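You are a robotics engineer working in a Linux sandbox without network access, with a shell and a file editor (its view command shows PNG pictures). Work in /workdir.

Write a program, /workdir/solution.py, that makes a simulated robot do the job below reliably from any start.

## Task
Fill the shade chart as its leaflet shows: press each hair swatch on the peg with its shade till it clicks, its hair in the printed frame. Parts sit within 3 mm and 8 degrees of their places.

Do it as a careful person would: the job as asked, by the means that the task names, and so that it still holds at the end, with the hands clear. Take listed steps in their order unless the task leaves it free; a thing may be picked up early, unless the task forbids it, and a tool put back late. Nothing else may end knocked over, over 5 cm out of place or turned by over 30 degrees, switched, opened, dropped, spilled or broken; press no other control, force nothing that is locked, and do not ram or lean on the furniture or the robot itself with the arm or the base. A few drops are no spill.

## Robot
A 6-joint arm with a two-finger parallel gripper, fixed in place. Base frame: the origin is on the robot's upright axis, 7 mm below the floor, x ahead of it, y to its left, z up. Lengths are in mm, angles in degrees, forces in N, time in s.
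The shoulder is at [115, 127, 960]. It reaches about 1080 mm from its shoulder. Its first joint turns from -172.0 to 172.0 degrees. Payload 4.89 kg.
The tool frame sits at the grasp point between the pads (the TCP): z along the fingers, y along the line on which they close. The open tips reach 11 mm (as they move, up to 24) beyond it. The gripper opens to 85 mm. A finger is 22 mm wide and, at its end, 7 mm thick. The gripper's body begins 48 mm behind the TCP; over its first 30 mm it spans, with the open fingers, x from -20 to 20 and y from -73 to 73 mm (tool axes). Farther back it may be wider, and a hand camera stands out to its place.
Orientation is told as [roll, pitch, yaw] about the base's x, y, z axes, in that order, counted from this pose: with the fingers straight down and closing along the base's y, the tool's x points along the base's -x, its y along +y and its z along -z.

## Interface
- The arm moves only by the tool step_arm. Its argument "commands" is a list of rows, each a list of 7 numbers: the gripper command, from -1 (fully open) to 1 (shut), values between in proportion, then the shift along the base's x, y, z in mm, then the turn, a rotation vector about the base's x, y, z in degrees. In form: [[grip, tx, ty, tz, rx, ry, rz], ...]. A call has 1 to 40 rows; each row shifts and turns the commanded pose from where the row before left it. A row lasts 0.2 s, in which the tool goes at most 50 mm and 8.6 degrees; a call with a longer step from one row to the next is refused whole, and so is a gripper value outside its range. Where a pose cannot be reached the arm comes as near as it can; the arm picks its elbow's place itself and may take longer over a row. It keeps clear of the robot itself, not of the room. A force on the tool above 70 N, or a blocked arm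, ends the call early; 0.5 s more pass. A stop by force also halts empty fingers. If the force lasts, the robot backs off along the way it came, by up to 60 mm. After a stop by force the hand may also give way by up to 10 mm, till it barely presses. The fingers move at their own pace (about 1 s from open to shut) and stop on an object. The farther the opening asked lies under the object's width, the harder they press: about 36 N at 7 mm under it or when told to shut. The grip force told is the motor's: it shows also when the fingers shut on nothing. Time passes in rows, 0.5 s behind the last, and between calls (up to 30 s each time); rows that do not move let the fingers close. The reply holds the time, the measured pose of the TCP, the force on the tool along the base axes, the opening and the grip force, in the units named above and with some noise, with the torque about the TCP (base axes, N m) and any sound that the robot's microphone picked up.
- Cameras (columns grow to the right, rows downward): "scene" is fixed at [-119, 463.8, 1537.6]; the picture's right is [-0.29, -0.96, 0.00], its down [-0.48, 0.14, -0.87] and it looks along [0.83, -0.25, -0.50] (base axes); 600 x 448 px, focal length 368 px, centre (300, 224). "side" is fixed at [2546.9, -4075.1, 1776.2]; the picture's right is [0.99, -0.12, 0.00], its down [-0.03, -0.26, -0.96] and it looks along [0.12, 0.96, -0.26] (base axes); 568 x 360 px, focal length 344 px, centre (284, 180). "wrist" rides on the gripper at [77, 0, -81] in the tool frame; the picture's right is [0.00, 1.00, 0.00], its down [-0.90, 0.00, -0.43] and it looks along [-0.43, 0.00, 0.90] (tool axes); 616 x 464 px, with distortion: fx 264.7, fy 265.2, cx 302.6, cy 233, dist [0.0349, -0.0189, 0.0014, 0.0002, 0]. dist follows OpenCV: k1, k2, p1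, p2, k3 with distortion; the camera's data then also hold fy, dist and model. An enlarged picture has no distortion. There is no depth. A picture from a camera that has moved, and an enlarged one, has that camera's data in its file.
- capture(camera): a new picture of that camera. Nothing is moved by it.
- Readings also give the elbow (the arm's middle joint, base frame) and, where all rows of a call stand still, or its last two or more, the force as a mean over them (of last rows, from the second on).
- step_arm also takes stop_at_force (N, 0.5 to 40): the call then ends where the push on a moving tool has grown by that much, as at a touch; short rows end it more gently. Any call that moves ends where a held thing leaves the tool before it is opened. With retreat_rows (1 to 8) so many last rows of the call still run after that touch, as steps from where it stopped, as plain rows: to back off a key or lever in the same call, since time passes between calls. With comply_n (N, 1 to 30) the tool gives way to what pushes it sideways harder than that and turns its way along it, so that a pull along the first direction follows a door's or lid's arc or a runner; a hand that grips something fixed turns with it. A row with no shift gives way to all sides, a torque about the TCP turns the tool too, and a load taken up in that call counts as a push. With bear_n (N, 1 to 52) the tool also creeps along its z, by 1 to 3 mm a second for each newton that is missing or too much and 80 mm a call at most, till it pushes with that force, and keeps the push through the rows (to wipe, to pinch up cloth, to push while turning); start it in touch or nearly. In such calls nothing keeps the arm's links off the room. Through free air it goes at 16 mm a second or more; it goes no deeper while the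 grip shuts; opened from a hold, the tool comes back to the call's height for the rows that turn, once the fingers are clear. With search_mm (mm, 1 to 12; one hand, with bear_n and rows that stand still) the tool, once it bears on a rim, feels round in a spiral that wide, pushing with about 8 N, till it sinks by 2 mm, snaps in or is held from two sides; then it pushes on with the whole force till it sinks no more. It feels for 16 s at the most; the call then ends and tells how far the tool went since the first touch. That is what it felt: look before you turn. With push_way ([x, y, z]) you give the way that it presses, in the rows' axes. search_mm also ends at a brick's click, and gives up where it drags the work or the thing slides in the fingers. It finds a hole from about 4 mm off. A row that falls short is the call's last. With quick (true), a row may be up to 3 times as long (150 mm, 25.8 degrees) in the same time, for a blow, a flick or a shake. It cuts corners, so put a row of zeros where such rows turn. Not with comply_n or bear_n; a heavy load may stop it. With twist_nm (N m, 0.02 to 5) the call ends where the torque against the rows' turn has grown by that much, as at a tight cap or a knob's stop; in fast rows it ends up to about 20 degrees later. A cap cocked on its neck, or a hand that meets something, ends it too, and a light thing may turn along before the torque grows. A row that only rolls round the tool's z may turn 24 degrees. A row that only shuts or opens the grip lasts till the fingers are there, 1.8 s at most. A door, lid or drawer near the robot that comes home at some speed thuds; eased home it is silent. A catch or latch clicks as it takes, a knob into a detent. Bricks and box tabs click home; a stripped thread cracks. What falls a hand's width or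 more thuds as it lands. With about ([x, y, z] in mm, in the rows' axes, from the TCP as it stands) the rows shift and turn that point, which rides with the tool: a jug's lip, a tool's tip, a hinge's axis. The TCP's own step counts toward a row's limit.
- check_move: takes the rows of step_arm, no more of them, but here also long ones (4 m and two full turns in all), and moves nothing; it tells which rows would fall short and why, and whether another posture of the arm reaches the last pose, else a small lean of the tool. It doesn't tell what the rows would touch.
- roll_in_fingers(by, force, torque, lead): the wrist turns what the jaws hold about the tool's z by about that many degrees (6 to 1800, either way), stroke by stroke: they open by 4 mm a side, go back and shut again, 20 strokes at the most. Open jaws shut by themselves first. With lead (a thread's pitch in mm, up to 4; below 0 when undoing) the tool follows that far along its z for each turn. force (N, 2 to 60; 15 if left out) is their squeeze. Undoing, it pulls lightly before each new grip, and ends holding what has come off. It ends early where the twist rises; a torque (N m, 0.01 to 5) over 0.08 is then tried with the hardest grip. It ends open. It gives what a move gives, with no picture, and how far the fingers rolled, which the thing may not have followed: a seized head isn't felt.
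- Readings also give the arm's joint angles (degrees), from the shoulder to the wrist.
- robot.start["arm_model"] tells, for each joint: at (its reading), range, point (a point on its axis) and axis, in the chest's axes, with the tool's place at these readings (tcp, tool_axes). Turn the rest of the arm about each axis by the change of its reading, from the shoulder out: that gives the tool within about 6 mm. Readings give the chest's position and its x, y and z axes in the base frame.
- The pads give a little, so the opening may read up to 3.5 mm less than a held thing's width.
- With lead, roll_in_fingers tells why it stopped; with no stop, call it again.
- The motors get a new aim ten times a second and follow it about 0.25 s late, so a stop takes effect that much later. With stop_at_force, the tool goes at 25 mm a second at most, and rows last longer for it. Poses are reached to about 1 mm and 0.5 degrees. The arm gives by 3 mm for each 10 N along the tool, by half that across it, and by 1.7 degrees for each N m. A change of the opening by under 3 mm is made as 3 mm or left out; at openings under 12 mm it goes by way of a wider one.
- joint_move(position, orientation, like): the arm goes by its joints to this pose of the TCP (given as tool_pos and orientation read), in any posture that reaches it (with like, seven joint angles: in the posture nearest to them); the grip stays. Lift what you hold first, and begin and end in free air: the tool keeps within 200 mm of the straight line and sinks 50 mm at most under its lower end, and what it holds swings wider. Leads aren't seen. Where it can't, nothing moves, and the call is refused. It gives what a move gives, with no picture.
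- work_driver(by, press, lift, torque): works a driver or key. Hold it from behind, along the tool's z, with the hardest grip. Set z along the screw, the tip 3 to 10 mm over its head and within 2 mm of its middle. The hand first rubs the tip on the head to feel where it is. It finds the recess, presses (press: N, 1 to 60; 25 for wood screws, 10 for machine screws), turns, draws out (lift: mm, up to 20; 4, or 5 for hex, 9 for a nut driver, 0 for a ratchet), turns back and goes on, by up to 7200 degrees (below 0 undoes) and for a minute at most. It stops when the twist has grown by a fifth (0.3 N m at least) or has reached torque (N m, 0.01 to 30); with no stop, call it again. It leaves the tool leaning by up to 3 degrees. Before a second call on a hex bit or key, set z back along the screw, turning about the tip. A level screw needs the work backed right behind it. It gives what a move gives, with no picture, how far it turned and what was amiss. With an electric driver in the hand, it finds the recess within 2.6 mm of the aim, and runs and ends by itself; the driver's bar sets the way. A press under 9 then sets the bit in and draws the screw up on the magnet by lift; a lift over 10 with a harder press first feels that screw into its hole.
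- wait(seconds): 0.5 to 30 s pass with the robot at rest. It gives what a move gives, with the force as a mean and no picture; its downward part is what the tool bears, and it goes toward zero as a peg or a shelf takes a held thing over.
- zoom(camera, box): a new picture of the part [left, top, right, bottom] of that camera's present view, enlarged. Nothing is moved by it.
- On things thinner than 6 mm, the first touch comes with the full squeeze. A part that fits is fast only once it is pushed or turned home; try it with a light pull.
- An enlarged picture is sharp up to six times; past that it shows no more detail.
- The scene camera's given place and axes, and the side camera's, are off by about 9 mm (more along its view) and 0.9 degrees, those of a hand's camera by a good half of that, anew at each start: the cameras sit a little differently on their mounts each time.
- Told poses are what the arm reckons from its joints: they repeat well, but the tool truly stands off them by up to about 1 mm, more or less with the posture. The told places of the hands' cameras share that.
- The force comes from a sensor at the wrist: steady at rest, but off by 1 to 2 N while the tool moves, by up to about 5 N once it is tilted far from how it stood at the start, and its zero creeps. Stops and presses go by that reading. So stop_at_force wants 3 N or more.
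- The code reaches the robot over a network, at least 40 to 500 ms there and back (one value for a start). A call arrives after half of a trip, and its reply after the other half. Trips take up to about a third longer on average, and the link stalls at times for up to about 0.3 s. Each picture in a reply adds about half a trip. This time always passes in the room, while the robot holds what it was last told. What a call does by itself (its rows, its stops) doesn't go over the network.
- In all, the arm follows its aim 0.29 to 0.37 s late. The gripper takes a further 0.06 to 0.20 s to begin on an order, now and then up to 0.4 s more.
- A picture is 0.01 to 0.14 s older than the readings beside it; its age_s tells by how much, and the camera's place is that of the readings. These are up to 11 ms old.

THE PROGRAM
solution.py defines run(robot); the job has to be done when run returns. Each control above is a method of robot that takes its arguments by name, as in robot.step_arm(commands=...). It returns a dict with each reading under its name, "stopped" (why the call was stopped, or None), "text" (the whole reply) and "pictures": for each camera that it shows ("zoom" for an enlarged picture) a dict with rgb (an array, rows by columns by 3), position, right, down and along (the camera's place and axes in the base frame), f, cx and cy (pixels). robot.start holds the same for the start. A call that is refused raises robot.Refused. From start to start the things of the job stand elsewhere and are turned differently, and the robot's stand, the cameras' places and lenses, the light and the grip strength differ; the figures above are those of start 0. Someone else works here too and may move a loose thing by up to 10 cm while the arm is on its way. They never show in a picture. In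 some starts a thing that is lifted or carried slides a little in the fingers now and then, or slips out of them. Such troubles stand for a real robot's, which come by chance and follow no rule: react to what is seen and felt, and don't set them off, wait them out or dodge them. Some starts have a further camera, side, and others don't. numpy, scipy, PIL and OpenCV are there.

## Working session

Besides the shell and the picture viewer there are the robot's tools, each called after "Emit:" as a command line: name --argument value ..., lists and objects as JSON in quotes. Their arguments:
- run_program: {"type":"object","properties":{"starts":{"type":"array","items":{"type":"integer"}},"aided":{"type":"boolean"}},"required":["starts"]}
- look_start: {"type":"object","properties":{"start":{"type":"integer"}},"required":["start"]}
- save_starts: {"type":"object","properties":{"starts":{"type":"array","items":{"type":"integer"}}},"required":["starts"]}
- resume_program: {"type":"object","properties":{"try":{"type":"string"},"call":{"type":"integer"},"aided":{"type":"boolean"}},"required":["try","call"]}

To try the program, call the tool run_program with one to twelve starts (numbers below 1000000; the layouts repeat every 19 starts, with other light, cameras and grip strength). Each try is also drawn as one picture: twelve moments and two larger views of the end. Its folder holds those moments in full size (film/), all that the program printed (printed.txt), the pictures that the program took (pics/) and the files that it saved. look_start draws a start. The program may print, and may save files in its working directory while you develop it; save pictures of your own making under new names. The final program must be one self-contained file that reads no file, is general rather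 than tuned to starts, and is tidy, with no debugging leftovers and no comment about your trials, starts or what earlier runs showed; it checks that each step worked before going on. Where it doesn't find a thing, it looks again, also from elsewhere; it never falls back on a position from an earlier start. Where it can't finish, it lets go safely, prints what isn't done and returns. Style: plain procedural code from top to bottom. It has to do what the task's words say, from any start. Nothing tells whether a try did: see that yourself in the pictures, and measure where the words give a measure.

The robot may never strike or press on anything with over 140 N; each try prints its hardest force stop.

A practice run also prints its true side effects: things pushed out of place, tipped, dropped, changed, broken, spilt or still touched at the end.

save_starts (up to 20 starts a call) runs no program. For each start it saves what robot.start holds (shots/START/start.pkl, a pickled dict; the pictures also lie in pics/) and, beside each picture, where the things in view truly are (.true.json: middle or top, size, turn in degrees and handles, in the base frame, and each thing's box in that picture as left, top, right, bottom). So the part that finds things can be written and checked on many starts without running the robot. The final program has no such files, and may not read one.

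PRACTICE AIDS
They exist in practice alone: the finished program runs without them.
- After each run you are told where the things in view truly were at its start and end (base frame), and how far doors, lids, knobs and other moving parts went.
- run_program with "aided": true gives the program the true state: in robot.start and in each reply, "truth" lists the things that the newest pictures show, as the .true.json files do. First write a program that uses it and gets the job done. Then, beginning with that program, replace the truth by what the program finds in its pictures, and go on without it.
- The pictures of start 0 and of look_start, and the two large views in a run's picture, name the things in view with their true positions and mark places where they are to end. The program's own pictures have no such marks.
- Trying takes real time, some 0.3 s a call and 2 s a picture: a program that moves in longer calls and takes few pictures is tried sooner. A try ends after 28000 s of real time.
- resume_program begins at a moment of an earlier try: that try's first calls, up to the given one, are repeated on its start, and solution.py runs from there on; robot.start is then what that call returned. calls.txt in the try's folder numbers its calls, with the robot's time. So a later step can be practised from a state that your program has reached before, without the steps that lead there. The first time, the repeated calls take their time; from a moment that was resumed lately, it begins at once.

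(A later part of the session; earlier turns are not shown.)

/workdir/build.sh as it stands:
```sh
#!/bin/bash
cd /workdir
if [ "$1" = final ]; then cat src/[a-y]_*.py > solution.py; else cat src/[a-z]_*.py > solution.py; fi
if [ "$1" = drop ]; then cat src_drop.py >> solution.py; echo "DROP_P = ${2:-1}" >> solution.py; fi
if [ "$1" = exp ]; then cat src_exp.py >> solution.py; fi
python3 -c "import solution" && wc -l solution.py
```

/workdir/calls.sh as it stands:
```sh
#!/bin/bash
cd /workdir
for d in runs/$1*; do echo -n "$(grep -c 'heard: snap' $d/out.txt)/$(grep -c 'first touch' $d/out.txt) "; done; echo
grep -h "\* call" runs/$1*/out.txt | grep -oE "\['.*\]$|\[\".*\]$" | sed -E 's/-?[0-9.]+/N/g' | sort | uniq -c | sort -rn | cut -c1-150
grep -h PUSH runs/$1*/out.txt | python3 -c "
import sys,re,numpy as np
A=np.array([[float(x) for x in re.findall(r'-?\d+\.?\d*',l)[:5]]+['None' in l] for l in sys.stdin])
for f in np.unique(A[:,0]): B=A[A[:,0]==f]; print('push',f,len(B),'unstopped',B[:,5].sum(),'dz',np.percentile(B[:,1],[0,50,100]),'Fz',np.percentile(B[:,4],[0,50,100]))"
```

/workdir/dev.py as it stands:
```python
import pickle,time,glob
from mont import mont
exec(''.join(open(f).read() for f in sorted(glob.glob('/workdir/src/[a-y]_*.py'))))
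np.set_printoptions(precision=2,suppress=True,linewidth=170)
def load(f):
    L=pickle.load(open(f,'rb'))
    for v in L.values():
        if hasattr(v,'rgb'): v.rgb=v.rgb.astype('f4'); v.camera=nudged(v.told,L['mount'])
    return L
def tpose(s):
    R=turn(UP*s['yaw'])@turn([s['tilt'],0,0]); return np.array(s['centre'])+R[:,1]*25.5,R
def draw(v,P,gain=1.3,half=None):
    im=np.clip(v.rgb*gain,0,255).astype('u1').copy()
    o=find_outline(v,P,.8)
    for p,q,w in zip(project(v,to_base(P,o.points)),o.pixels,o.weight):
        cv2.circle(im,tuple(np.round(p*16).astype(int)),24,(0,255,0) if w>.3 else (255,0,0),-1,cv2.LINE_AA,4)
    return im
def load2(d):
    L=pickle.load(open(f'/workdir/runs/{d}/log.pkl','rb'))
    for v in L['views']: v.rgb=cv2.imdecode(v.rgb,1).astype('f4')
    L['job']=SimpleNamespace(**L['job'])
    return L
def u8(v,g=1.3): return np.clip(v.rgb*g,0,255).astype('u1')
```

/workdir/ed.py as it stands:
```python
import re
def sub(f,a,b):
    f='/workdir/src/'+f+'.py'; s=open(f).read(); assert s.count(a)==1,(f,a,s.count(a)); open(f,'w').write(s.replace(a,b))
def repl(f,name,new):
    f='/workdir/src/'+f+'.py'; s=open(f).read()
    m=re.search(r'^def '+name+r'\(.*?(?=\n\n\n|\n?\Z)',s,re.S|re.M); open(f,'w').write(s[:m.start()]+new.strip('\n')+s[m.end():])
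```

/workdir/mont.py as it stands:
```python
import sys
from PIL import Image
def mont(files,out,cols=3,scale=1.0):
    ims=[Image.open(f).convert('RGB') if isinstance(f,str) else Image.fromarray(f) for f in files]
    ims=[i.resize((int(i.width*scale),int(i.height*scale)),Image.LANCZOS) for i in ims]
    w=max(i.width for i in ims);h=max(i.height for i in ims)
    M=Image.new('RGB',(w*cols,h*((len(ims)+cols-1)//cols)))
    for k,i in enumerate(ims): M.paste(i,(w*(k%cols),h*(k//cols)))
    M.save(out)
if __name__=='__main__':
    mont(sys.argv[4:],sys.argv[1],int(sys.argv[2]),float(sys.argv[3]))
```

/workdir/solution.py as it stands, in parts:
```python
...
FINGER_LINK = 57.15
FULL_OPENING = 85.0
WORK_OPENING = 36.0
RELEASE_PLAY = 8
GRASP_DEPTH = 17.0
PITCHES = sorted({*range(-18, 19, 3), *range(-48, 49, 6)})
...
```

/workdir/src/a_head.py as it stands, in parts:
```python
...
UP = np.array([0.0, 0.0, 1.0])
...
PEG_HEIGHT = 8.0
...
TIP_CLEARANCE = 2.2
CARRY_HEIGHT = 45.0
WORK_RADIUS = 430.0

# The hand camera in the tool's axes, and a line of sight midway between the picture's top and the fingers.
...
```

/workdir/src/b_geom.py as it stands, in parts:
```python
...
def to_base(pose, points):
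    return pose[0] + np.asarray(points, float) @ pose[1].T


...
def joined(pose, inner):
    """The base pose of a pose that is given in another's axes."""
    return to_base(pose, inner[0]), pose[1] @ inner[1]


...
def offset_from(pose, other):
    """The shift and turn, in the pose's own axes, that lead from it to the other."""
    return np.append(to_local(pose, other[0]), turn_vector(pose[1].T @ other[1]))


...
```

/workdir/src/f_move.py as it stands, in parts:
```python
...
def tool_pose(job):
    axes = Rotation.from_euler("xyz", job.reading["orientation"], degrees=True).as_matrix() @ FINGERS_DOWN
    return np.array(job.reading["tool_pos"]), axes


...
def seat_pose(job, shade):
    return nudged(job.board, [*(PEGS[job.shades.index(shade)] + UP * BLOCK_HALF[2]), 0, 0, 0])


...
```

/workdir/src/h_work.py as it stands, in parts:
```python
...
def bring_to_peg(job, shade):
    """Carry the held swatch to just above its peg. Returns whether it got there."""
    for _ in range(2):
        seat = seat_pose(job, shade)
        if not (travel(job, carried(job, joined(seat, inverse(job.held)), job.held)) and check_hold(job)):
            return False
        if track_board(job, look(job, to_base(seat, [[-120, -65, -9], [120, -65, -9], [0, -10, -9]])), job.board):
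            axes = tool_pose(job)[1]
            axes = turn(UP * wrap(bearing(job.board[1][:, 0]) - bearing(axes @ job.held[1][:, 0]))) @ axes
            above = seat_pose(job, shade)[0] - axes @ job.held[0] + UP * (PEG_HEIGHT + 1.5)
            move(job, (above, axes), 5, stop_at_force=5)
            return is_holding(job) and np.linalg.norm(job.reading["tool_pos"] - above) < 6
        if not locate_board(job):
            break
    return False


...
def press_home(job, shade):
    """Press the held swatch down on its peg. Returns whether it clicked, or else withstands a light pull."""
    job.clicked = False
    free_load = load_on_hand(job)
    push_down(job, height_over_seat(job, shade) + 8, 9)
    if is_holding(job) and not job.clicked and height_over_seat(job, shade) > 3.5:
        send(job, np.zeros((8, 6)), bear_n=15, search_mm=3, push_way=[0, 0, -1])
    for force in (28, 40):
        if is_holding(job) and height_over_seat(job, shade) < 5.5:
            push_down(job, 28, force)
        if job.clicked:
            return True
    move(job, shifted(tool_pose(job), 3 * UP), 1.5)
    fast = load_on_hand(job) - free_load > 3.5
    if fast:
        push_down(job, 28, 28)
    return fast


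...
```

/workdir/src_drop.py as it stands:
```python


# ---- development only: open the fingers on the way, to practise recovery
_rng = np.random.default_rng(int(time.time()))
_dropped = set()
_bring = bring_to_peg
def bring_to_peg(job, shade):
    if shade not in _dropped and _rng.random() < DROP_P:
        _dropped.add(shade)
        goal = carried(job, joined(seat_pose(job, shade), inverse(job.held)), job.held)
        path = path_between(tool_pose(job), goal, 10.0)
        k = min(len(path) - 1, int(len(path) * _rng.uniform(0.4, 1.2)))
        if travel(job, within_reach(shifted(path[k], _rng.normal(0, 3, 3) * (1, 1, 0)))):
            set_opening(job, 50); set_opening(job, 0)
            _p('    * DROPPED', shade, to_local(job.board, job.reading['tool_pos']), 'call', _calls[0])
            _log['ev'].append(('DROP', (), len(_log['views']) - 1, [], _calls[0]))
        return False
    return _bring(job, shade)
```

```bash
cd /workdir && cat > t6.py <<'E'
from dev import *
import os,ast
A=[]
for d in sorted(glob.glob('runs/02*')):
    L=pickle.load(open(d+'/log.pkl','rb')); J=SimpleNamespace(**L['job'])
    lines=open(d+'/out.txt').read().split('\n')
    p9=[i for i,l in enumerate(lines) if 'PUSH 9' in l]; p28=[i for i,l in enumerate(lines) if 'PUSH 28' in l]
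    ev=[e for e in L['ev'] if e[0]=='press_home']; R=[]
    for i,e in zip(p9,ev):
        v=L['views'][e[2]]; J.board=L['views'][e[2]+1].board; seat=seat_pose(J,e[3][0])
        srch='first touch' in lines[i+1]
        def err(l):
            a=re.findall(r'\[.*?\]',l); J.reading={'tool_pos':ast.literal_eval(a[0]),'orientation':ast.literal_eval(a[1])}
            return offset_from(seat,joined(tool_pose(J),v.held))
        j=[k for k in range(i,i+9) if 'press_home' in lines[k]][0]; k=max(k for k in range(i-1,j) if '* call' in lines[k])
        R.append([*err(lines[i-1]),*err(lines[k]),srch])
    R=np.array(R); A.append(R)
    print(d[5:],int(R[:,-1].sum()),'first',R[:,:2].mean(0),'final',R[:,6:12].mean(0),R[:,6:8].std(0))
A=np.vstack(A); s=A[:,-1]>0
print('no search',A[~s].mean(0),A[~s].std(0),sep='\n'); print('search',A[s].mean(0),A[s].std(0),sep='\n')
E
python3 t6.py
```

```text
020_start21 1 first [0.02 0.17] final [-0.11  0.01 -0.35  0.31 -0.05 -0.03] [0.33 0.24]
020_start24 2 first [-0.33  0.13] final [-0.47  0.01 -0.57  0.26  0.01  0.28] [0.55 0.65]
020_start27 0 first [ 0.09 -0.15] final [ 0.12 -0.31  0.71  0.73 -0.08 -0.06] [0.22 0.36]
020_start31 1 first [-0.01  0.25] final [-0.17 -0.   -0.41  0.96  0.02  0.16] [0.33 0.82]
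020_start36 1 first [-0.19  0.29] final [-0.28  0.13 -0.34  0.41 -0.06  0.04] [0.25 0.56]
020_start37 1 first [0.17 0.14] final [ 0.23 -0.09  0.13  0.58  0.06 -0.04] [0.25 0.4 ]
021_start39 1 first [0.06 0.19] final [-0.08  0.02 -0.2   0.19 -0.05 -0.04] [0.26 0.32]
021_start49 2 first [0.07 0.08] final [-0.24  0.12 -0.49  0.15  0.    0.04] [0.22 0.22]
021_start50 2 first [0.   0.06] final [-0.15 -0.35  0.14  0.76 -0.02  0.08] [0.29 0.49]
021_start51 1 first [ 0.02 -0.04] final [-0.26  0.2  -0.32  0.2  -0.05  0.09] [0.2  0.26]
022_start40 1 first [0.09 0.14] final [-0.27  0.01 -0.49  0.92 -0.    0.09] [0.25 0.34]
022_start42 2 first [0.14 0.36] final [-0.08  0.15 -0.49  0.05 -0.04 -0.12] [0.58 0.26]
022_start44 0 first [-0.15  0.09] final [-0.24  0.03 -0.09  0.12 -0.05  0.16] [0.22 0.3 ]
022_start46 2 first [-0.11  0.33] final [-0.22 -0.11 -0.12  0.28  0.03  0.04] [0.31 0.85]
022_start47 1 first [0.34 0.48] final [ 0.1   0.31 -0.83  0.79  0.04 -0.02] [0.23 0.24]
022_start55 0 first [-0.09  0.02] final [-0.07 -0.1  -0.18  0.61  0.03 -0.03] [0.3  0.29]
023_start40 1 first [-0.13  0.24] final [-0.34  0.08 -0.51  1.02 -0.    0.11] [0.41 0.54]
023_start43 2 first [-0.39  0.01] final [-0.62 -0.23  0.04  0.59  0.03  0.21] [0.23 0.73]
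023_start53 8 first [-0.35 -0.11] final [-0.64 -1.09  0.18  0.79  0.09  0.6 ] [0.51 1.21]
023_start54 1 first [-0.29  0.2 ] final [-0.39 -0.09 -0.65  0.6  -0.04  0.13] [0.48 0.9 ]
023_start56 0 first [-0.21  0.24] final [-0.3   0.28 -0.55  0.38 -0.11  0.09] [0.26 0.31]
no search
[-0.06  0.17  0.98  0.42  0.    0.02 -0.22  0.11 -0.29  0.48 -0.03  0.04  0.  ]
[0.34 0.35 0.6  0.66 0.17 0.16 0.36 0.35 0.68 0.6  0.16 0.16 0.  ]
search
[-0.07  0.03  5.69  0.5   0.01  0.01 -0.16 -1.02 -0.08  0.67  0.08  0.38  1.  ]
[0.35 0.43 0.98 0.66 0.14 0.14 0.58 0.97 0.64 0.71 0.28 0.6  0.  ]
```

```bash
cd /workdir && cp -r src src_bak23 && python3 - <<'E'
from ed import *
sub('h_work','''search_mm=3''','''search_mm=4''')
sub('h_work','''above = seat_pose(job, shade)[0] - axes @ job.held[0] + UP * (PEG_HEIGHT + 1.5)''','''above = to_base(seat_pose(job, shade), AIM_FROM_SEAT) - axes @ job.held[0]''')
sub('a_head','''CARRY_HEIGHT = 45.0
''','''CARRY_HEIGHT = 45.0
AIM_FROM_SEAT = np.array([0.0, -0.6, PEG_HEIGHT + 1.5])
''')
E
./build.sh
```

```text
1399 solution.py
```

Emit:
run_program --starts '[53,27,46,56]'

```text
start 53: the program ran to its end; ended at 413 s after 256 calls; force stops 0; side effects: none; picture: runs/024_start53/film.png
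truly, at the start (base frame, mm): shade chart board middle [432.0, 634.0, 758.0], turned -8.0 degrees; hair swatch middle [689.0, 577.0, 755.0], turned 125.0 degrees; hair swatch middle [252.0, 738.0, 755.0], turned 92.0 degrees; hair swatch middle [502.0, 436.0, 755.0], turned -30.0 degrees; hair swatch middle [253.0, 482.0, 755.0], turned -171.0 degrees; hair swatch middle [626.0, 632.0, 755.0], turned 161.0 degrees; hair swatch middle [201.0, 857.0, 755.0], turned 158.0 degrees; hair swatch middle [193.0, 656.0, 755.0], turned -35.0 degrees; hair swatch middle [426.0, 454.0, 755.0], turned 158.0 degrees; hair swatch middle [156.0, 514.0, 755.0], turned 154.0 degrees
truly, at the end (base frame, mm): shade chart board middle [433.0, 632.0, 758.0], turned -8.0 degrees; hair swatch middle [339.0, 683.0, 770.0], turned -8.0 degrees; hair swatch middle [389.0, 676.0, 770.0], turned -8.0 degrees; hair swatch middle [438.0, 668.0, 770.0], turned -8.0 degrees; hair swatch middle [487.0, 661.0, 770.0], turned -9.0 degrees; hair swatch middle [537.0, 654.0, 770.0], turned -8.0 degrees; hair swatch middle [325.0, 588.0, 770.0], turned -9.0 degrees; hair swatch middle [375.0, 581.0, 770.0], turned -8.0 degrees; hair swatch middle [423.0, 574.0, 770.0], turned -9.0 degrees; hair swatch middle [473.0, 566.0, 770.0], turned -9.0 degrees; hair swatch middle [523.0, 559.0, 770.0], turned -8.0 degrees; shade chart leaflet middle [483.0, 868.0, 880.0], turned -6.0 degrees
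The chart is filled.

start 27: the program ran to its end; ended at 391 s after 268 calls; force stops 0; side effects: none; picture: runs/024_start27/film.png
truly, at the start (base frame, mm): shade chart board middle [337.0, 626.0, 754.0], turned -7.0 degrees; hair swatch middle [533.0, 695.0, 752.0], turned 17.0 degrees; hair swatch middle [128.0, 741.0, 752.0], turned -112.0 degrees; hair swatch middle [651.0, 680.0, 752.0], turned 73.0 degrees; hair swatch middle [157.0, 643.0, 752.0], turned 164.0 degrees; hair swatch middle [661.0, 791.0, 752.0], turned -70.0 degrees; hair swatch middle [309.0, 460.0, 752.0], turned -62.0 degrees; hair swatch middle [120.0, 495.0, 752.0], turned -26.0 degrees; hair swatch middle [82.0, 832.0, 752.0], turned -77.0 degrees; hair swatch middle [552.0, 488.0, 752.0], turned -7.0 degrees; hair swatch middle [65.0, 607.0, 752.0], turned -89.0 degrees
truly, at the end (base frame, mm): shade chart board middle [337.0, 626.0, 754.0], turned -7.0 degrees; hair swatch middle [242.0, 674.0, 766.0], turned -7.0 degrees; hair swatch middle [292.0, 668.0, 766.0], turned -7.0 degrees; hair swatch middle [341.0, 662.0, 766.0], turned -7.0 degrees; hair swatch middle [391.0, 656.0, 766.0], turned -7.0 degrees; hair swatch middle [441.0, 649.0, 766.0], turned -7.0 degrees; hair swatch middle [230.0, 579.0, 766.0], turned -7.0 degrees; hair swatch middle [280.0, 573.0, 766.0], turned -7.0 degrees; hair swatch middle [329.0, 567.0, 766.0], turned -7.0 degrees; hair swatch middle [379.0, 560.0, 766.0], turned -7.0 degrees; hair swatch middle [429.0, 554.0, 766.0], turned -6.0 degrees; shade chart leaflet middle [355.0, 891.0, 876.0], turned -5.0 degrees
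The chart is filled.

start 46: the program ran to its end; ended at 371 s after 257 calls; force stops 0; side effects: none; picture: runs/024_start46/film.png
truly, at the start (base frame, mm): shade chart board middle [337.0, 626.0, 756.0], turned -7.0 degrees; hair swatch middle [533.0, 695.0, 753.0], turned 17.0 degrees; hair swatch middle [651.0, 680.0, 753.0], turned 73.0 degrees; hair swatch middle [661.0, 791.0, 753.0], turned -70.0 degrees; hair swatch middle [309.0, 460.0, 753.0], turned -62.0 degrees; hair swatch middle [552.0, 488.0, 753.0], turned -7.0 degrees
truly, at the end (base frame, mm): shade chart board middle [337.0, 626.0, 756.0], turned -7.0 degrees; hair swatch middle [242.0, 674.0, 768.0], turned -7.0 degrees; hair swatch middle [291.0, 668.0, 768.0], turned -7.0 degrees; hair swatch middle [341.0, 662.0, 768.0], turned -7.0 degrees; hair swatch middle [391.0, 656.0, 768.0], turned -6.0 degrees; hair swatch middle [440.0, 650.0, 768.0], turned -7.0 degrees; hair swatch middle [230.0, 579.0, 768.0], turned -7.0 degrees; hair swatch middle [280.0, 573.0, 768.0], turned -7.0 degrees; hair swatch middle [330.0, 567.0, 768.0], turned -7.0 degrees; hair swatch middle [379.0, 561.0, 768.0], turned -7.0 degrees; hair swatch middle [429.0, 554.0, 768.0], turned -7.0 degrees; shade chart leaflet middle [355.0, 891.0, 877.0], turned -5.0 degrees
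The chart is filled.

start 56: the program ran to its end; ended at 372 s after 232 calls; force stops 0; side effects: none; picture: runs/024_start56/film.png
truly, at the start (base frame, mm): shade chart board middle [605.0, 367.0, 759.0], turned -43.0 degrees; hair swatch middle [800.0, 244.0, 756.0], turned -42.0 degrees; hair swatch middle [501.0, 504.0, 756.0], turned -33.0 degrees; hair swatch middle [773.0, 115.0, 756.0], turned -70.0 degrees; hair swatch middle [504.0, 605.0, 756.0], turned 135.0 degrees; hair swatch middle [558.0, 140.0, 756.0], turned 158.0 degrees; hair swatch middle [660.0, 142.0, 756.0], turned -95.0 degrees; hair swatch middle [405.0, 510.0, 756.0], turned 22.0 degrees; hair swatch middle [388.0, 289.0, 756.0], turned -161.0 degrees; hair swatch middle [891.0, 222.0, 756.0], turned 173.0 degrees; hair swatch middle [310.0, 409.0, 756.0], turned 24.0 degrees
truly, at the end (base frame, mm): shade chart board middle [605.0, 367.0, 759.0], turned -43.0 degrees; hair swatch middle [556.0, 462.0, 771.0], turned -43.0 degrees; hair swatch middle [593.0, 428.0, 771.0], turned -43.0 degrees; hair swatch middle [630.0, 394.0, 771.0], turned -43.0 degrees; hair swatch middle [667.0, 360.0, 771.0], turned -43.0 degrees; hair swatch middle [704.0, 326.0, 771.0], turned -42.0 degrees; hair swatch middle [492.0, 391.0, 771.0], turned -42.0 degrees; hair swatch middle [528.0, 357.0, 771.0], turned -42.0 degrees; hair swatch middle [565.0, 323.0, 771.0], turned -43.0 degrees; hair swatch middle [602.0, 289.0, 771.0], turned -43.0 degrees; hair swatch middle [638.0, 256.0, 771.0], turned -43.0 degrees; shade chart leaflet middle [766.0, 533.0, 880.0], turned -42.0 degrees
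The chart is filled.
```

```bash
cd /workdir && ./calls.sh 024; grep "first touch" runs/024*/out.txt | sed -E 's/out.txt.*touch: (\[[^]]*\]).*/ \1/'; sed -i "s#runs/02\*#runs/024*#" t6.py; python3 t6.py
```

```text
10/0 10/1 10/1 10/0 
     40 ['heard: snap', "stopped in row N: the force on the tool changed by as much as was asked; the commanded pose now lies on the row's line, as fa
     40 ["stopped in row N: the force on the tool changed by as much as was asked; the commanded pose now lies on the row's line, as far along as the 
      2 ['the tool went since the first touch: [N, N, N]', 'stopped in row N: it sank and bears again, or is held from two sides; the commanded pose i
      1 ['stopped in row N: the held thing left the tool; the commanded pose is now the measured one']
push 9.0 40 unstopped 0.0 dz [-9.7 -8.2 -3.1] Fz [-2.8  1.1  1.9]
push 28.0 40 unstopped 0.0 dz [-1.6  -1.35 -0.1 ] Fz [-1.2  2.   5.9]
runs/024_start46/ [-0.4, -1.1, 0.1]
runs/024_start53/ [-0.2, -3.4, 0.1]
024_start27 0 first [0.15 0.02] final [ 0.06  0.09  0.01  0.57 -0.13 -0.03] [0.19 0.26]
024_start46 1 first [-0.02 -0.12] final [-0.04 -0.22 -0.07  0.32 -0.08  0.21] [0.26 0.47]
024_start53 1 first [-0.07 -0.23] final [-0.1  -0.4  -0.17  0.56 -0.07  0.09] [0.37 0.99]
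024_start56 0 first [ 0.07 -0.16] final [-0.21 -0.1   0.08  0.8   0.06  0.01] [0.31 0.32]
no search
[ 0.03 -0.11  1.23  0.33 -0.02  0.04 -0.07 -0.07 -0.05  0.52 -0.06  0.04  0.  ]
[0.27 0.31 0.43 0.59 0.13 0.19 0.31 0.4  0.44 0.54 0.16 0.2  0.  ]
search
[ 0.08 -0.4   5.92  0.69 -0.05 -0.11 -0.14 -1.9   0.12  1.29 -0.04  0.69  1.  ]
[0.22 0.18 0.03 0.36 0.15 0.14 0.24 1.12 0.03 0.36 0.05 0.04 0.  ]
```

```bash
cd /workdir && python3 - <<'E'
from ed import *
sub('a_head','''FULL_OPENING = 85.0
WORK_OPENING''','''FULL_OPENING = 85.0

# How a swatch is taken, carried and set over its peg, and how far from the chart the hand may come low.
WORK_OPENING''')
E
./build.sh final && awk 'length>120' solution.py; grep -nE "open\(|pickle|truth|print\(" solution.py; cp solution.py final_v1.py
```

```text
1335 solution.py
1328:            print("The chart was not found.")
1330:        print("A call was refused:", refusal)
1335:    print("Not done: " + ", ".join(missing) if missing else "The chart is filled.")
```

Emit:
run_program --starts '[100,101,102,103,104,105,106,107,108,109]'

```text
start 100: the program ran to its end; ended at 452 s after 245 calls; force stops 0; side effects: none; picture: runs/025_start100/film.png
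truly, at the start (base frame, mm): shade chart board middle [635.0, 360.0, 753.0], turned -42.0 degrees; hair swatch middle [674.0, 133.0, 750.0], turned -53.0 degrees; hair swatch middle [452.0, 539.0, 750.0], turned 136.0 degrees; hair swatch middle [756.0, 65.0, 750.0], turned -162.0 degrees; hair swatch middle [596.0, 161.0, 750.0], turned -20.0 degrees; hair swatch middle [741.0, 187.0, 750.0], turned -159.0 degrees; hair swatch middle [392.0, 318.0, 750.0], turned 48.0 degrees; hair swatch middle [402.0, 443.0, 750.0], turned -100.0 degrees; hair swatch middle [518.0, 218.0, 750.0], turned -6.0 degrees; hair swatch middle [547.0, 578.0, 750.0], turned -95.0 degrees
truly, at the end (base frame, mm): shade chart board middle [635.0, 360.0, 753.0], turned -42.0 degrees; hair swatch middle [585.0, 455.0, 765.0], turned -42.0 degrees; hair swatch middle [622.0, 421.0, 765.0], turned -41.0 degrees; hair swatch middle [659.0, 388.0, 765.0], turned -42.0 degrees; hair swatch middle [696.0, 354.0, 765.0], turned -42.0 degrees; hair swatch middle [733.0, 320.0, 765.0], turned -42.0 degrees; hair swatch middle [521.0, 384.0, 765.0], turned -42.0 degrees; hair swatch middle [558.0, 350.0, 765.0], turned -42.0 degrees; hair swatch middle [595.0, 316.0, 765.0], turned -42.0 degrees; hair swatch middle [632.0, 283.0, 765.0], turned -42.0 degrees; hair swatch middle [669.0, 249.0, 765.0], turned -42.0 degrees; shade chart leaflet middle [809.0, 537.0, 874.0], turned -44.0 degrees
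The chart is filled.

start 101: the program ran to its end; ended at 473 s after 265 calls; force stops 0; side effects: none; picture: runs/025_start101/film.png
truly, at the start (base frame, mm): shade chart board middle [287.0, 769.0, 750.0], turned 8.0 degrees; hair swatch middle [492.0, 744.0, 748.0], turned -179.0 degrees; hair swatch middle [72.0, 853.0, 748.0], turned 121.0 degrees; hair swatch middle [247.0, 573.0, 748.0], turned -12.0 degrees; hair swatch middle [405.0, 561.0, 748.0], turned -111.0 degrees; hair swatch middle [18.0, 604.0, 748.0], turned 164.0 degrees; hair swatch middle [103.0, 764.0, 748.0], turned -2.0 degrees; hair swatch middle [510.0, 620.0, 748.0], turned 167.0 degrees; hair swatch middle [42.0, 709.0, 748.0], turned 14.0 degrees
truly, at the end (base frame, mm): shade chart board middle [287.0, 770.0, 750.0], turned 8.0 degrees; hair swatch middle [183.0, 793.0, 762.0], turned 8.0 degrees; hair swatch middle [233.0, 799.0, 762.0], turned 7.0 degrees; hair swatch middle [282.0, 806.0, 762.0], turned 7.0 degrees; hair swatch middle [332.0, 813.0, 762.0], turned 8.0 degrees; hair swatch middle [382.0, 819.0, 762.0], turned 7.0 degrees; hair swatch middle [196.0, 698.0, 762.0], turned 8.0 degrees; hair swatch middle [245.0, 704.0, 762.0], turned 7.0 degrees; hair swatch middle [295.0, 711.0, 762.0], turned 8.0 degrees; hair swatch middle [344.0, 717.0, 762.0], turned 7.0 degrees; hair swatch middle [394.0, 724.0, 762.0], turned 7.0 degrees; shade chart leaflet middle [313.0, 1019.0, 872.0], turned -2.0 degrees
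The chart is filled.

start 102: the program ran to its end; ended at 391 s after 248 calls; force stops 0; side effects: none; picture: runs/025_start102/film.png
truly, at the start (base frame, mm): shade chart board middle [623.0, 299.0, 752.0], turned -45.0 degrees; hair swatch middle [835.0, 205.0, 749.0], turned 51.0 degrees; hair swatch middle [496.0, 436.0, 749.0], turned -60.0 degrees; hair swatch middle [578.0, 61.0, 749.0], turned -119.0 degrees; hair swatch middle [384.0, 290.0, 749.0], turned -59.0 degrees; hair swatch middle [564.0, 599.0, 749.0], turned 67.0 degrees; hair swatch middle [428.0, 379.0, 749.0], turned -16.0 degrees; hair swatch middle [668.0, 82.0, 749.0], turned 90.0 degrees; hair swatch middle [456.0, 500.0, 749.0], turned -174.0 degrees
truly, at the end (base frame, mm): shade chart board middle [623.0, 299.0, 752.0], turned -45.0 degrees; hair swatch middle [579.0, 395.0, 764.0], turned -45.0 degrees; hair swatch middle [614.0, 360.0, 764.0], turned -45.0 degrees; hair swatch middle [649.0, 325.0, 764.0], turned -45.0 degrees; hair swatch middle [685.0, 290.0, 764.0], turned -45.0 degrees; hair swatch middle [720.0, 254.0, 764.0], turned -44.0 degrees; hair swatch middle [511.0, 327.0, 764.0], turned -45.0 degrees; hair swatch middle [546.0, 292.0, 764.0], turned -45.0 degrees; hair swatch middle [581.0, 257.0, 764.0], turned -45.0 degrees; hair swatch middle [617.0, 222.0, 764.0], turned -45.0 degrees; hair swatch middle [652.0, 186.0, 764.0], turned -45.0 degrees; shade chart leaflet middle [825.0, 441.0, 874.0], turned -46.0 degrees
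The chart is filled.

start 103: the program ran to its end; ended at 635 s after 340 calls; force stops 0; side effects: none; picture: runs/025_start103/film.png
truly, at the start (base frame, mm): shade chart board middle [337.0, 626.0, 746.0], turned -7.0 degrees; hair swatch middle [533.0, 695.0, 743.0], turned 17.0 degrees; hair swatch middle [128.0, 741.0, 743.0], turned -112.0 degrees; hair swatch middle [651.0, 680.0, 743.0], turned 73.0 degrees; hair swatch middle [157.0, 643.0, 743.0], turned 164.0 degrees; hair swatch middle [661.0, 791.0, 743.0], turned -70.0 degrees; hair swatch middle [309.0, 460.0, 743.0], turned -62.0 degrees; hair swatch middle [120.0, 495.0, 743.0], turned -26.0 degrees; hair swatch middle [82.0, 832.0, 743.0], turned -77.0 degrees; hair swatch middle [552.0, 488.0, 743.0], turned -7.0 degrees; hair swatch middle [65.0, 607.0, 743.0], turned -89.0 degrees; shade chart leaflet middle [355.0, 891.0, 867.0], turned -5.0 degrees
truly, at the end (base frame, mm): shade chart board middle [337.0, 625.0, 746.0], turned -7.0 degrees; hair swatch middle [242.0, 673.0, 758.0], turned -6.0 degrees; hair swatch middle [292.0, 667.0, 758.0], turned -6.0 degrees; hair swatch middle [342.0, 661.0, 758.0], turned -6.0 degrees; hair swatch middle [391.0, 655.0, 758.0], turned -7.0 degrees; hair swatch middle [441.0, 649.0, 758.0], turned -7.0 degrees; hair swatch middle [231.0, 578.0, 758.0], turned -7.0 degrees; hair swatch middle [280.0, 572.0, 758.0], turned -7.0 degrees; hair swatch middle [330.0, 566.0, 758.0], turned -7.0 degrees; hair swatch middle [380.0, 560.0, 758.0], turned -7.0 degrees; hair swatch middle [429.0, 554.0, 758.0], turned -7.0 degrees; shade chart leaflet middle [355.0, 891.0, 867.0], turned -5.0 degrees
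The chart is filled.

start 104: the program ran to its end; ended at 418 s after 244 calls; force stops 0; side effects: none; picture: runs/025_start104/film.png
truly, at the start (base frame, mm): shade chart board middle [298.0, 736.0, 746.0], turned 1.0 degrees; hair swatch middle [512.0, 665.0, 744.0], turned 103.0 degrees; hair swatch middle [43.0, 806.0, 744.0], turned 175.0 degrees; hair swatch middle [559.0, 901.0, 744.0], turned -15.0 degrees; hair swatch middle [209.0, 526.0, 744.0], turned -165.0 degrees; hair swatch middle [537.0, 778.0, 744.0], turned 166.0 degrees; hair swatch middle [590.0, 612.0, 744.0], turned 110.0 degrees; hair swatch middle [298.0, 550.0, 744.0], turned 82.0 degrees; hair swatch middle [96.0, 612.0, 744.0], turned -104.0 degrees; hair swatch middle [502.0, 562.0, 744.0], turned -71.0 degrees; hair swatch middle [135.0, 525.0, 744.0], turned 121.0 degrees
truly, at the end (base frame, mm): shade chart board middle [298.0, 736.0, 746.0], turned 1.0 degrees; hair swatch middle [197.0, 771.0, 758.0], turned 1.0 degrees; hair swatch middle [247.0, 772.0, 758.0], turned 1.0 degrees; hair swatch middle [297.0, 773.0, 758.0], turned 2.0 degrees; hair swatch middle [347.0, 774.0, 758.0], turned 2.0 degrees; hair swatch middle [397.0, 775.0, 758.0], turned 1.0 degrees; hair swatch middle [200.0, 675.0, 758.0], turned 2.0 degrees; hair swatch middle [249.0, 676.0, 758.0], turned 1.0 degrees; hair swatch middle [299.0, 677.0, 758.0], turned 1.0 degrees; hair swatch middle [349.0, 678.0, 758.0], turned 2.0 degrees; hair swatch middle [399.0, 679.0, 758.0], turned 1.0 degrees; shade chart leaflet middle [258.0, 983.0, 868.0], turned 6.0 degrees
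The chart is filled.

start 105: the program ran to its end; ended at 435 s after 272 calls; force stops 0; side effects: none; picture: runs/025_start105/film.png
truly, at the start (base frame, mm): shade chart board middle [688.0, 359.0, 760.0], turned -46.0 degrees; hair swatch middle [480.0, 272.0, 758.0], turned 47.0 degrees; hair swatch middle [766.0, 35.0, 758.0], turned 38.0 degrees; hair swatch middle [393.0, 334.0, 758.0], turned 36.0 degrees
truly, at the end (base frame, mm): shade chart board middle [687.0, 356.0, 760.0], turned -46.0 degrees; hair swatch middle [644.0, 453.0, 772.0], turned -46.0 degrees; hair swatch middle [678.0, 418.0, 772.0], turned -47.0 degrees; hair swatch middle [713.0, 382.0, 772.0], turned -47.0 degrees; hair swatch middle [748.0, 346.0, 772.0], turned -47.0 degrees; hair swatch middle [782.0, 310.0, 772.0], turned -47.0 degrees; hair swatch middle [575.0, 387.0, 772.0], turned -46.0 degrees; hair swatch middle [609.0, 351.0, 772.0], turned -47.0 degrees; hair swatch middle [644.0, 315.0, 772.0], turned -46.0 degrees; hair swatch middle [678.0, 279.0, 772.0], turned -47.0 degrees; hair swatch middle [713.0, 243.0, 772.0], turned -46.0 degrees; shade chart leaflet middle [853.0, 543.0, 882.0], turned -42.0 degrees
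The chart is filled.

start 106: the program ran to its end; ended at 551 s after 319 calls; force stops 0; side effects: none; picture: runs/025_start106/film.png
truly, at the start (base frame, mm): shade chart board middle [246.0, 675.0, 759.0], turned 96.0 degrees; hair swatch middle [440.0, 737.0, 757.0], turned -17.0 degrees; hair swatch middle [-17.0, 754.0, 757.0], turned -162.0 degrees; hair swatch middle [583.0, 816.0, 757.0], turned 40.0 degrees; hair swatch middle [76.0, 598.0, 757.0], turned 96.0 degrees; hair swatch middle [445.0, 841.0, 757.0], turned -52.0 degrees; hair swatch middle [567.0, 673.0, 757.0], turned 175.0 degrees; hair swatch middle [-31.0, 629.0, 757.0], turned -161.0 degrees; hair swatch middle [62.0, 762.0, 757.0], turned 31.0 degrees; hair swatch middle [500.0, 763.0, 757.0], turned 15.0 degrees; hair swatch middle [14.0, 524.0, 757.0], turned 16.0 degrees
truly, at the end (base frame, mm): shade chart board middle [246.0, 674.0, 759.0], turned 96.0 degrees; hair swatch middle [221.0, 570.0, 771.0], turned 96.0 degrees; hair swatch middle [216.0, 619.0, 771.0], turned 96.0 degrees; hair swatch middle [210.0, 669.0, 771.0], turned 96.0 degrees; hair swatch middle [204.0, 719.0, 771.0], turned 96.0 degrees; hair swatch middle [199.0, 769.0, 771.0], turned 96.0 degrees; hair swatch middle [317.0, 581.0, 771.0], turned 96.0 degrees; hair swatch middle [311.0, 630.0, 771.0], turned 95.0 degrees; hair swatch middle [305.0, 680.0, 771.0], turned 96.0 degrees; hair swatch middle [300.0, 730.0, 771.0], turned 96.0 degrees; hair swatch middle [294.0, 779.0, 771.0], turned 96.0 degrees; shade chart leaflet middle [212.0, 984.0, 881.0], turned 5.0 degrees
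The chart is filled.

start 107: the program ran to its end; ended at 503 s after 298 calls; force stops 0; side effects: none; picture: runs/025_start107/film.png
truly, at the start (base frame, mm): shade chart board middle [389.0, 766.0, 743.0], turned -8.0 degrees; hair swatch middle [153.0, 971.0, 740.0], turned 69.0 degrees; hair swatch middle [484.0, 575.0, 740.0], turned -99.0 degrees; hair swatch middle [261.0, 586.0, 740.0], turned 58.0 degrees; hair swatch middle [349.0, 586.0, 740.0], turned -94.0 degrees; hair swatch middle [680.0, 665.0, 740.0], turned 131.0 degrees; hair swatch middle [165.0, 797.0, 740.0], turned 177.0 degrees; hair swatch middle [182.0, 687.0, 740.0], turned 155.0 degrees; hair swatch middle [582.0, 680.0, 740.0], turned -172.0 degrees; hair swatch middle [183.0, 888.0, 740.0], turned -10.0 degrees
truly, at the end (base frame, mm): shade chart board middle [390.0, 766.0, 743.0], turned -8.0 degrees; hair swatch middle [296.0, 816.0, 755.0], turned -8.0 degrees; hair swatch middle [345.0, 809.0, 755.0], turned -8.0 degrees; hair swatch middle [395.0, 802.0, 755.0], turned -8.0 degrees; hair swatch middle [445.0, 796.0, 755.0], turned -8.0 degrees; hair swatch middle [494.0, 789.0, 755.0], turned -8.0 degrees; hair swatch middle [283.0, 721.0, 755.0], turned -8.0 degrees; hair swatch middle [333.0, 714.0, 755.0], turned -8.0 degrees; hair swatch middle [382.0, 707.0, 755.0], turned -8.0 degrees; hair swatch middle [431.0, 701.0, 755.0], turned -8.0 degrees; hair swatch middle [481.0, 694.0, 755.0], turned -8.0 degrees; shade chart leaflet middle [438.0, 999.0, 865.0], turned -6.0 degrees
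The chart is filled.

start 108: the program ran to its end; ended at 536 s after 275 calls; force stops 0; side effects: none; picture: runs/025_start108/film.png
truly, at the start (base frame, mm): shade chart board middle [284.0, 585.0, 754.0], turned 92.0 degrees; hair swatch middle [488.0, 718.0, 751.0], turned -170.0 degrees; hair swatch middle [48.0, 556.0, 751.0], turned 140.0 degrees; hair swatch middle [537.0, 650.0, 751.0], turned 88.0 degrees; hair swatch middle [136.0, 589.0, 751.0], turned -2.0 degrees; hair swatch middle [525.0, 551.0, 751.0], turned -56.0 degrees; hair swatch middle [653.0, 575.0, 751.0], turned -114.0 degrees; hair swatch middle [92.0, 778.0, 751.0], turned -132.0 degrees; hair swatch middle [361.0, 759.0, 751.0], turned -105.0 degrees; hair swatch middle [591.0, 882.0, 751.0], turned 165.0 degrees; hair swatch middle [80.0, 662.0, 751.0], turned -110.0 degrees
truly, at the end (base frame, mm): shade chart board middle [285.0, 582.0, 754.0], turned 92.0 degrees; hair swatch middle [251.0, 481.0, 766.0], turned 91.0 degrees; hair swatch middle [250.0, 531.0, 766.0], turned 91.0 degrees; hair swatch middle [248.0, 581.0, 766.0], turned 91.0 degrees; hair swatch middle [247.0, 631.0, 766.0], turned 91.0 degrees; hair swatch middle [245.0, 681.0, 766.0], turned 92.0 degrees; hair swatch middle [347.0, 484.0, 766.0], turned 92.0 degrees; hair swatch middle [346.0, 534.0, 766.0], turned 91.0 degrees; hair swatch middle [344.0, 584.0, 766.0], turned 92.0 degrees; hair swatch middle [343.0, 634.0, 766.0], turned 91.0 degrees; hair swatch middle [341.0, 684.0, 766.0], turned 92.0 degrees; shade chart leaflet middle [224.0, 928.0, 875.0], turned 0.0 degrees
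The chart is filled.

start 109: the program ran to its end; ended at 351 s after 235 calls; force stops 0; side effects: none; picture: runs/025_start109/film.png
truly, at the start (base frame, mm): shade chart board middle [671.0, -86.0, 757.0], turned -128.0 degrees; hair swatch middle [485.0, -205.0, 755.0], turned -4.0 degrees; hair swatch middle [624.0, 109.0, 755.0], turned -31.0 degrees; hair swatch middle [399.0, -139.0, 755.0], turned 149.0 degrees; hair swatch middle [662.0, 198.0, 755.0], turned 113.0 degrees; hair swatch middle [515.0, 12.0, 755.0], turned -80.0 degrees; hair swatch middle [548.0, -408.0, 755.0], turned -110.0 degrees; hair swatch middle [857.0, 117.0, 755.0], turned 66.0 degrees; hair swatch middle [768.0, 96.0, 755.0], turned -37.0 degrees; hair swatch middle [440.0, -378.0, 755.0], turned -90.0 degrees; hair swatch middle [756.0, 193.0, 755.0], turned 53.0 degrees; shampoo refill bottle middle [319.0, -522.0, 805.0], turned -120.0 degrees; conditioner refill bottle middle [208.0, -517.0, 805.0], turned -134.0 degrees; toner refill bottle middle [349.0, -629.0, 805.0], turned -125.0 degrees
truly, at the end (base frame, mm): shade chart board middle [671.0, -86.0, 757.0], turned -128.0 degrees; hair swatch middle [762.0, -31.0, 770.0], turned -128.0 degrees; hair swatch middle [731.0, -70.0, 770.0], turned -129.0 degrees; hair swatch middle [700.0, -109.0, 770.0], turned -129.0 degrees; hair swatch middle [668.0, -148.0, 770.0], turned -128.0 degrees; hair swatch middle [637.0, -187.0, 770.0], turned -128.0 degrees; hair swatch middle [687.0, 29.0, 770.0], turned -129.0 degrees; hair swatch middle [655.0, -10.0, 770.0], turned -128.0 degrees; hair swatch middle [624.0, -49.0, 770.0], turned -128.0 degrees; hair swatch middle [593.0, -88.0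, 770.0], turned -129.0 degrees; hair swatch middle [562.0, -127.0, 770.0], turned -128.0 degrees; shade chart leaflet middle [840.0, -256.0, 879.0], turned -127.0 degrees
The chart is filled.
```

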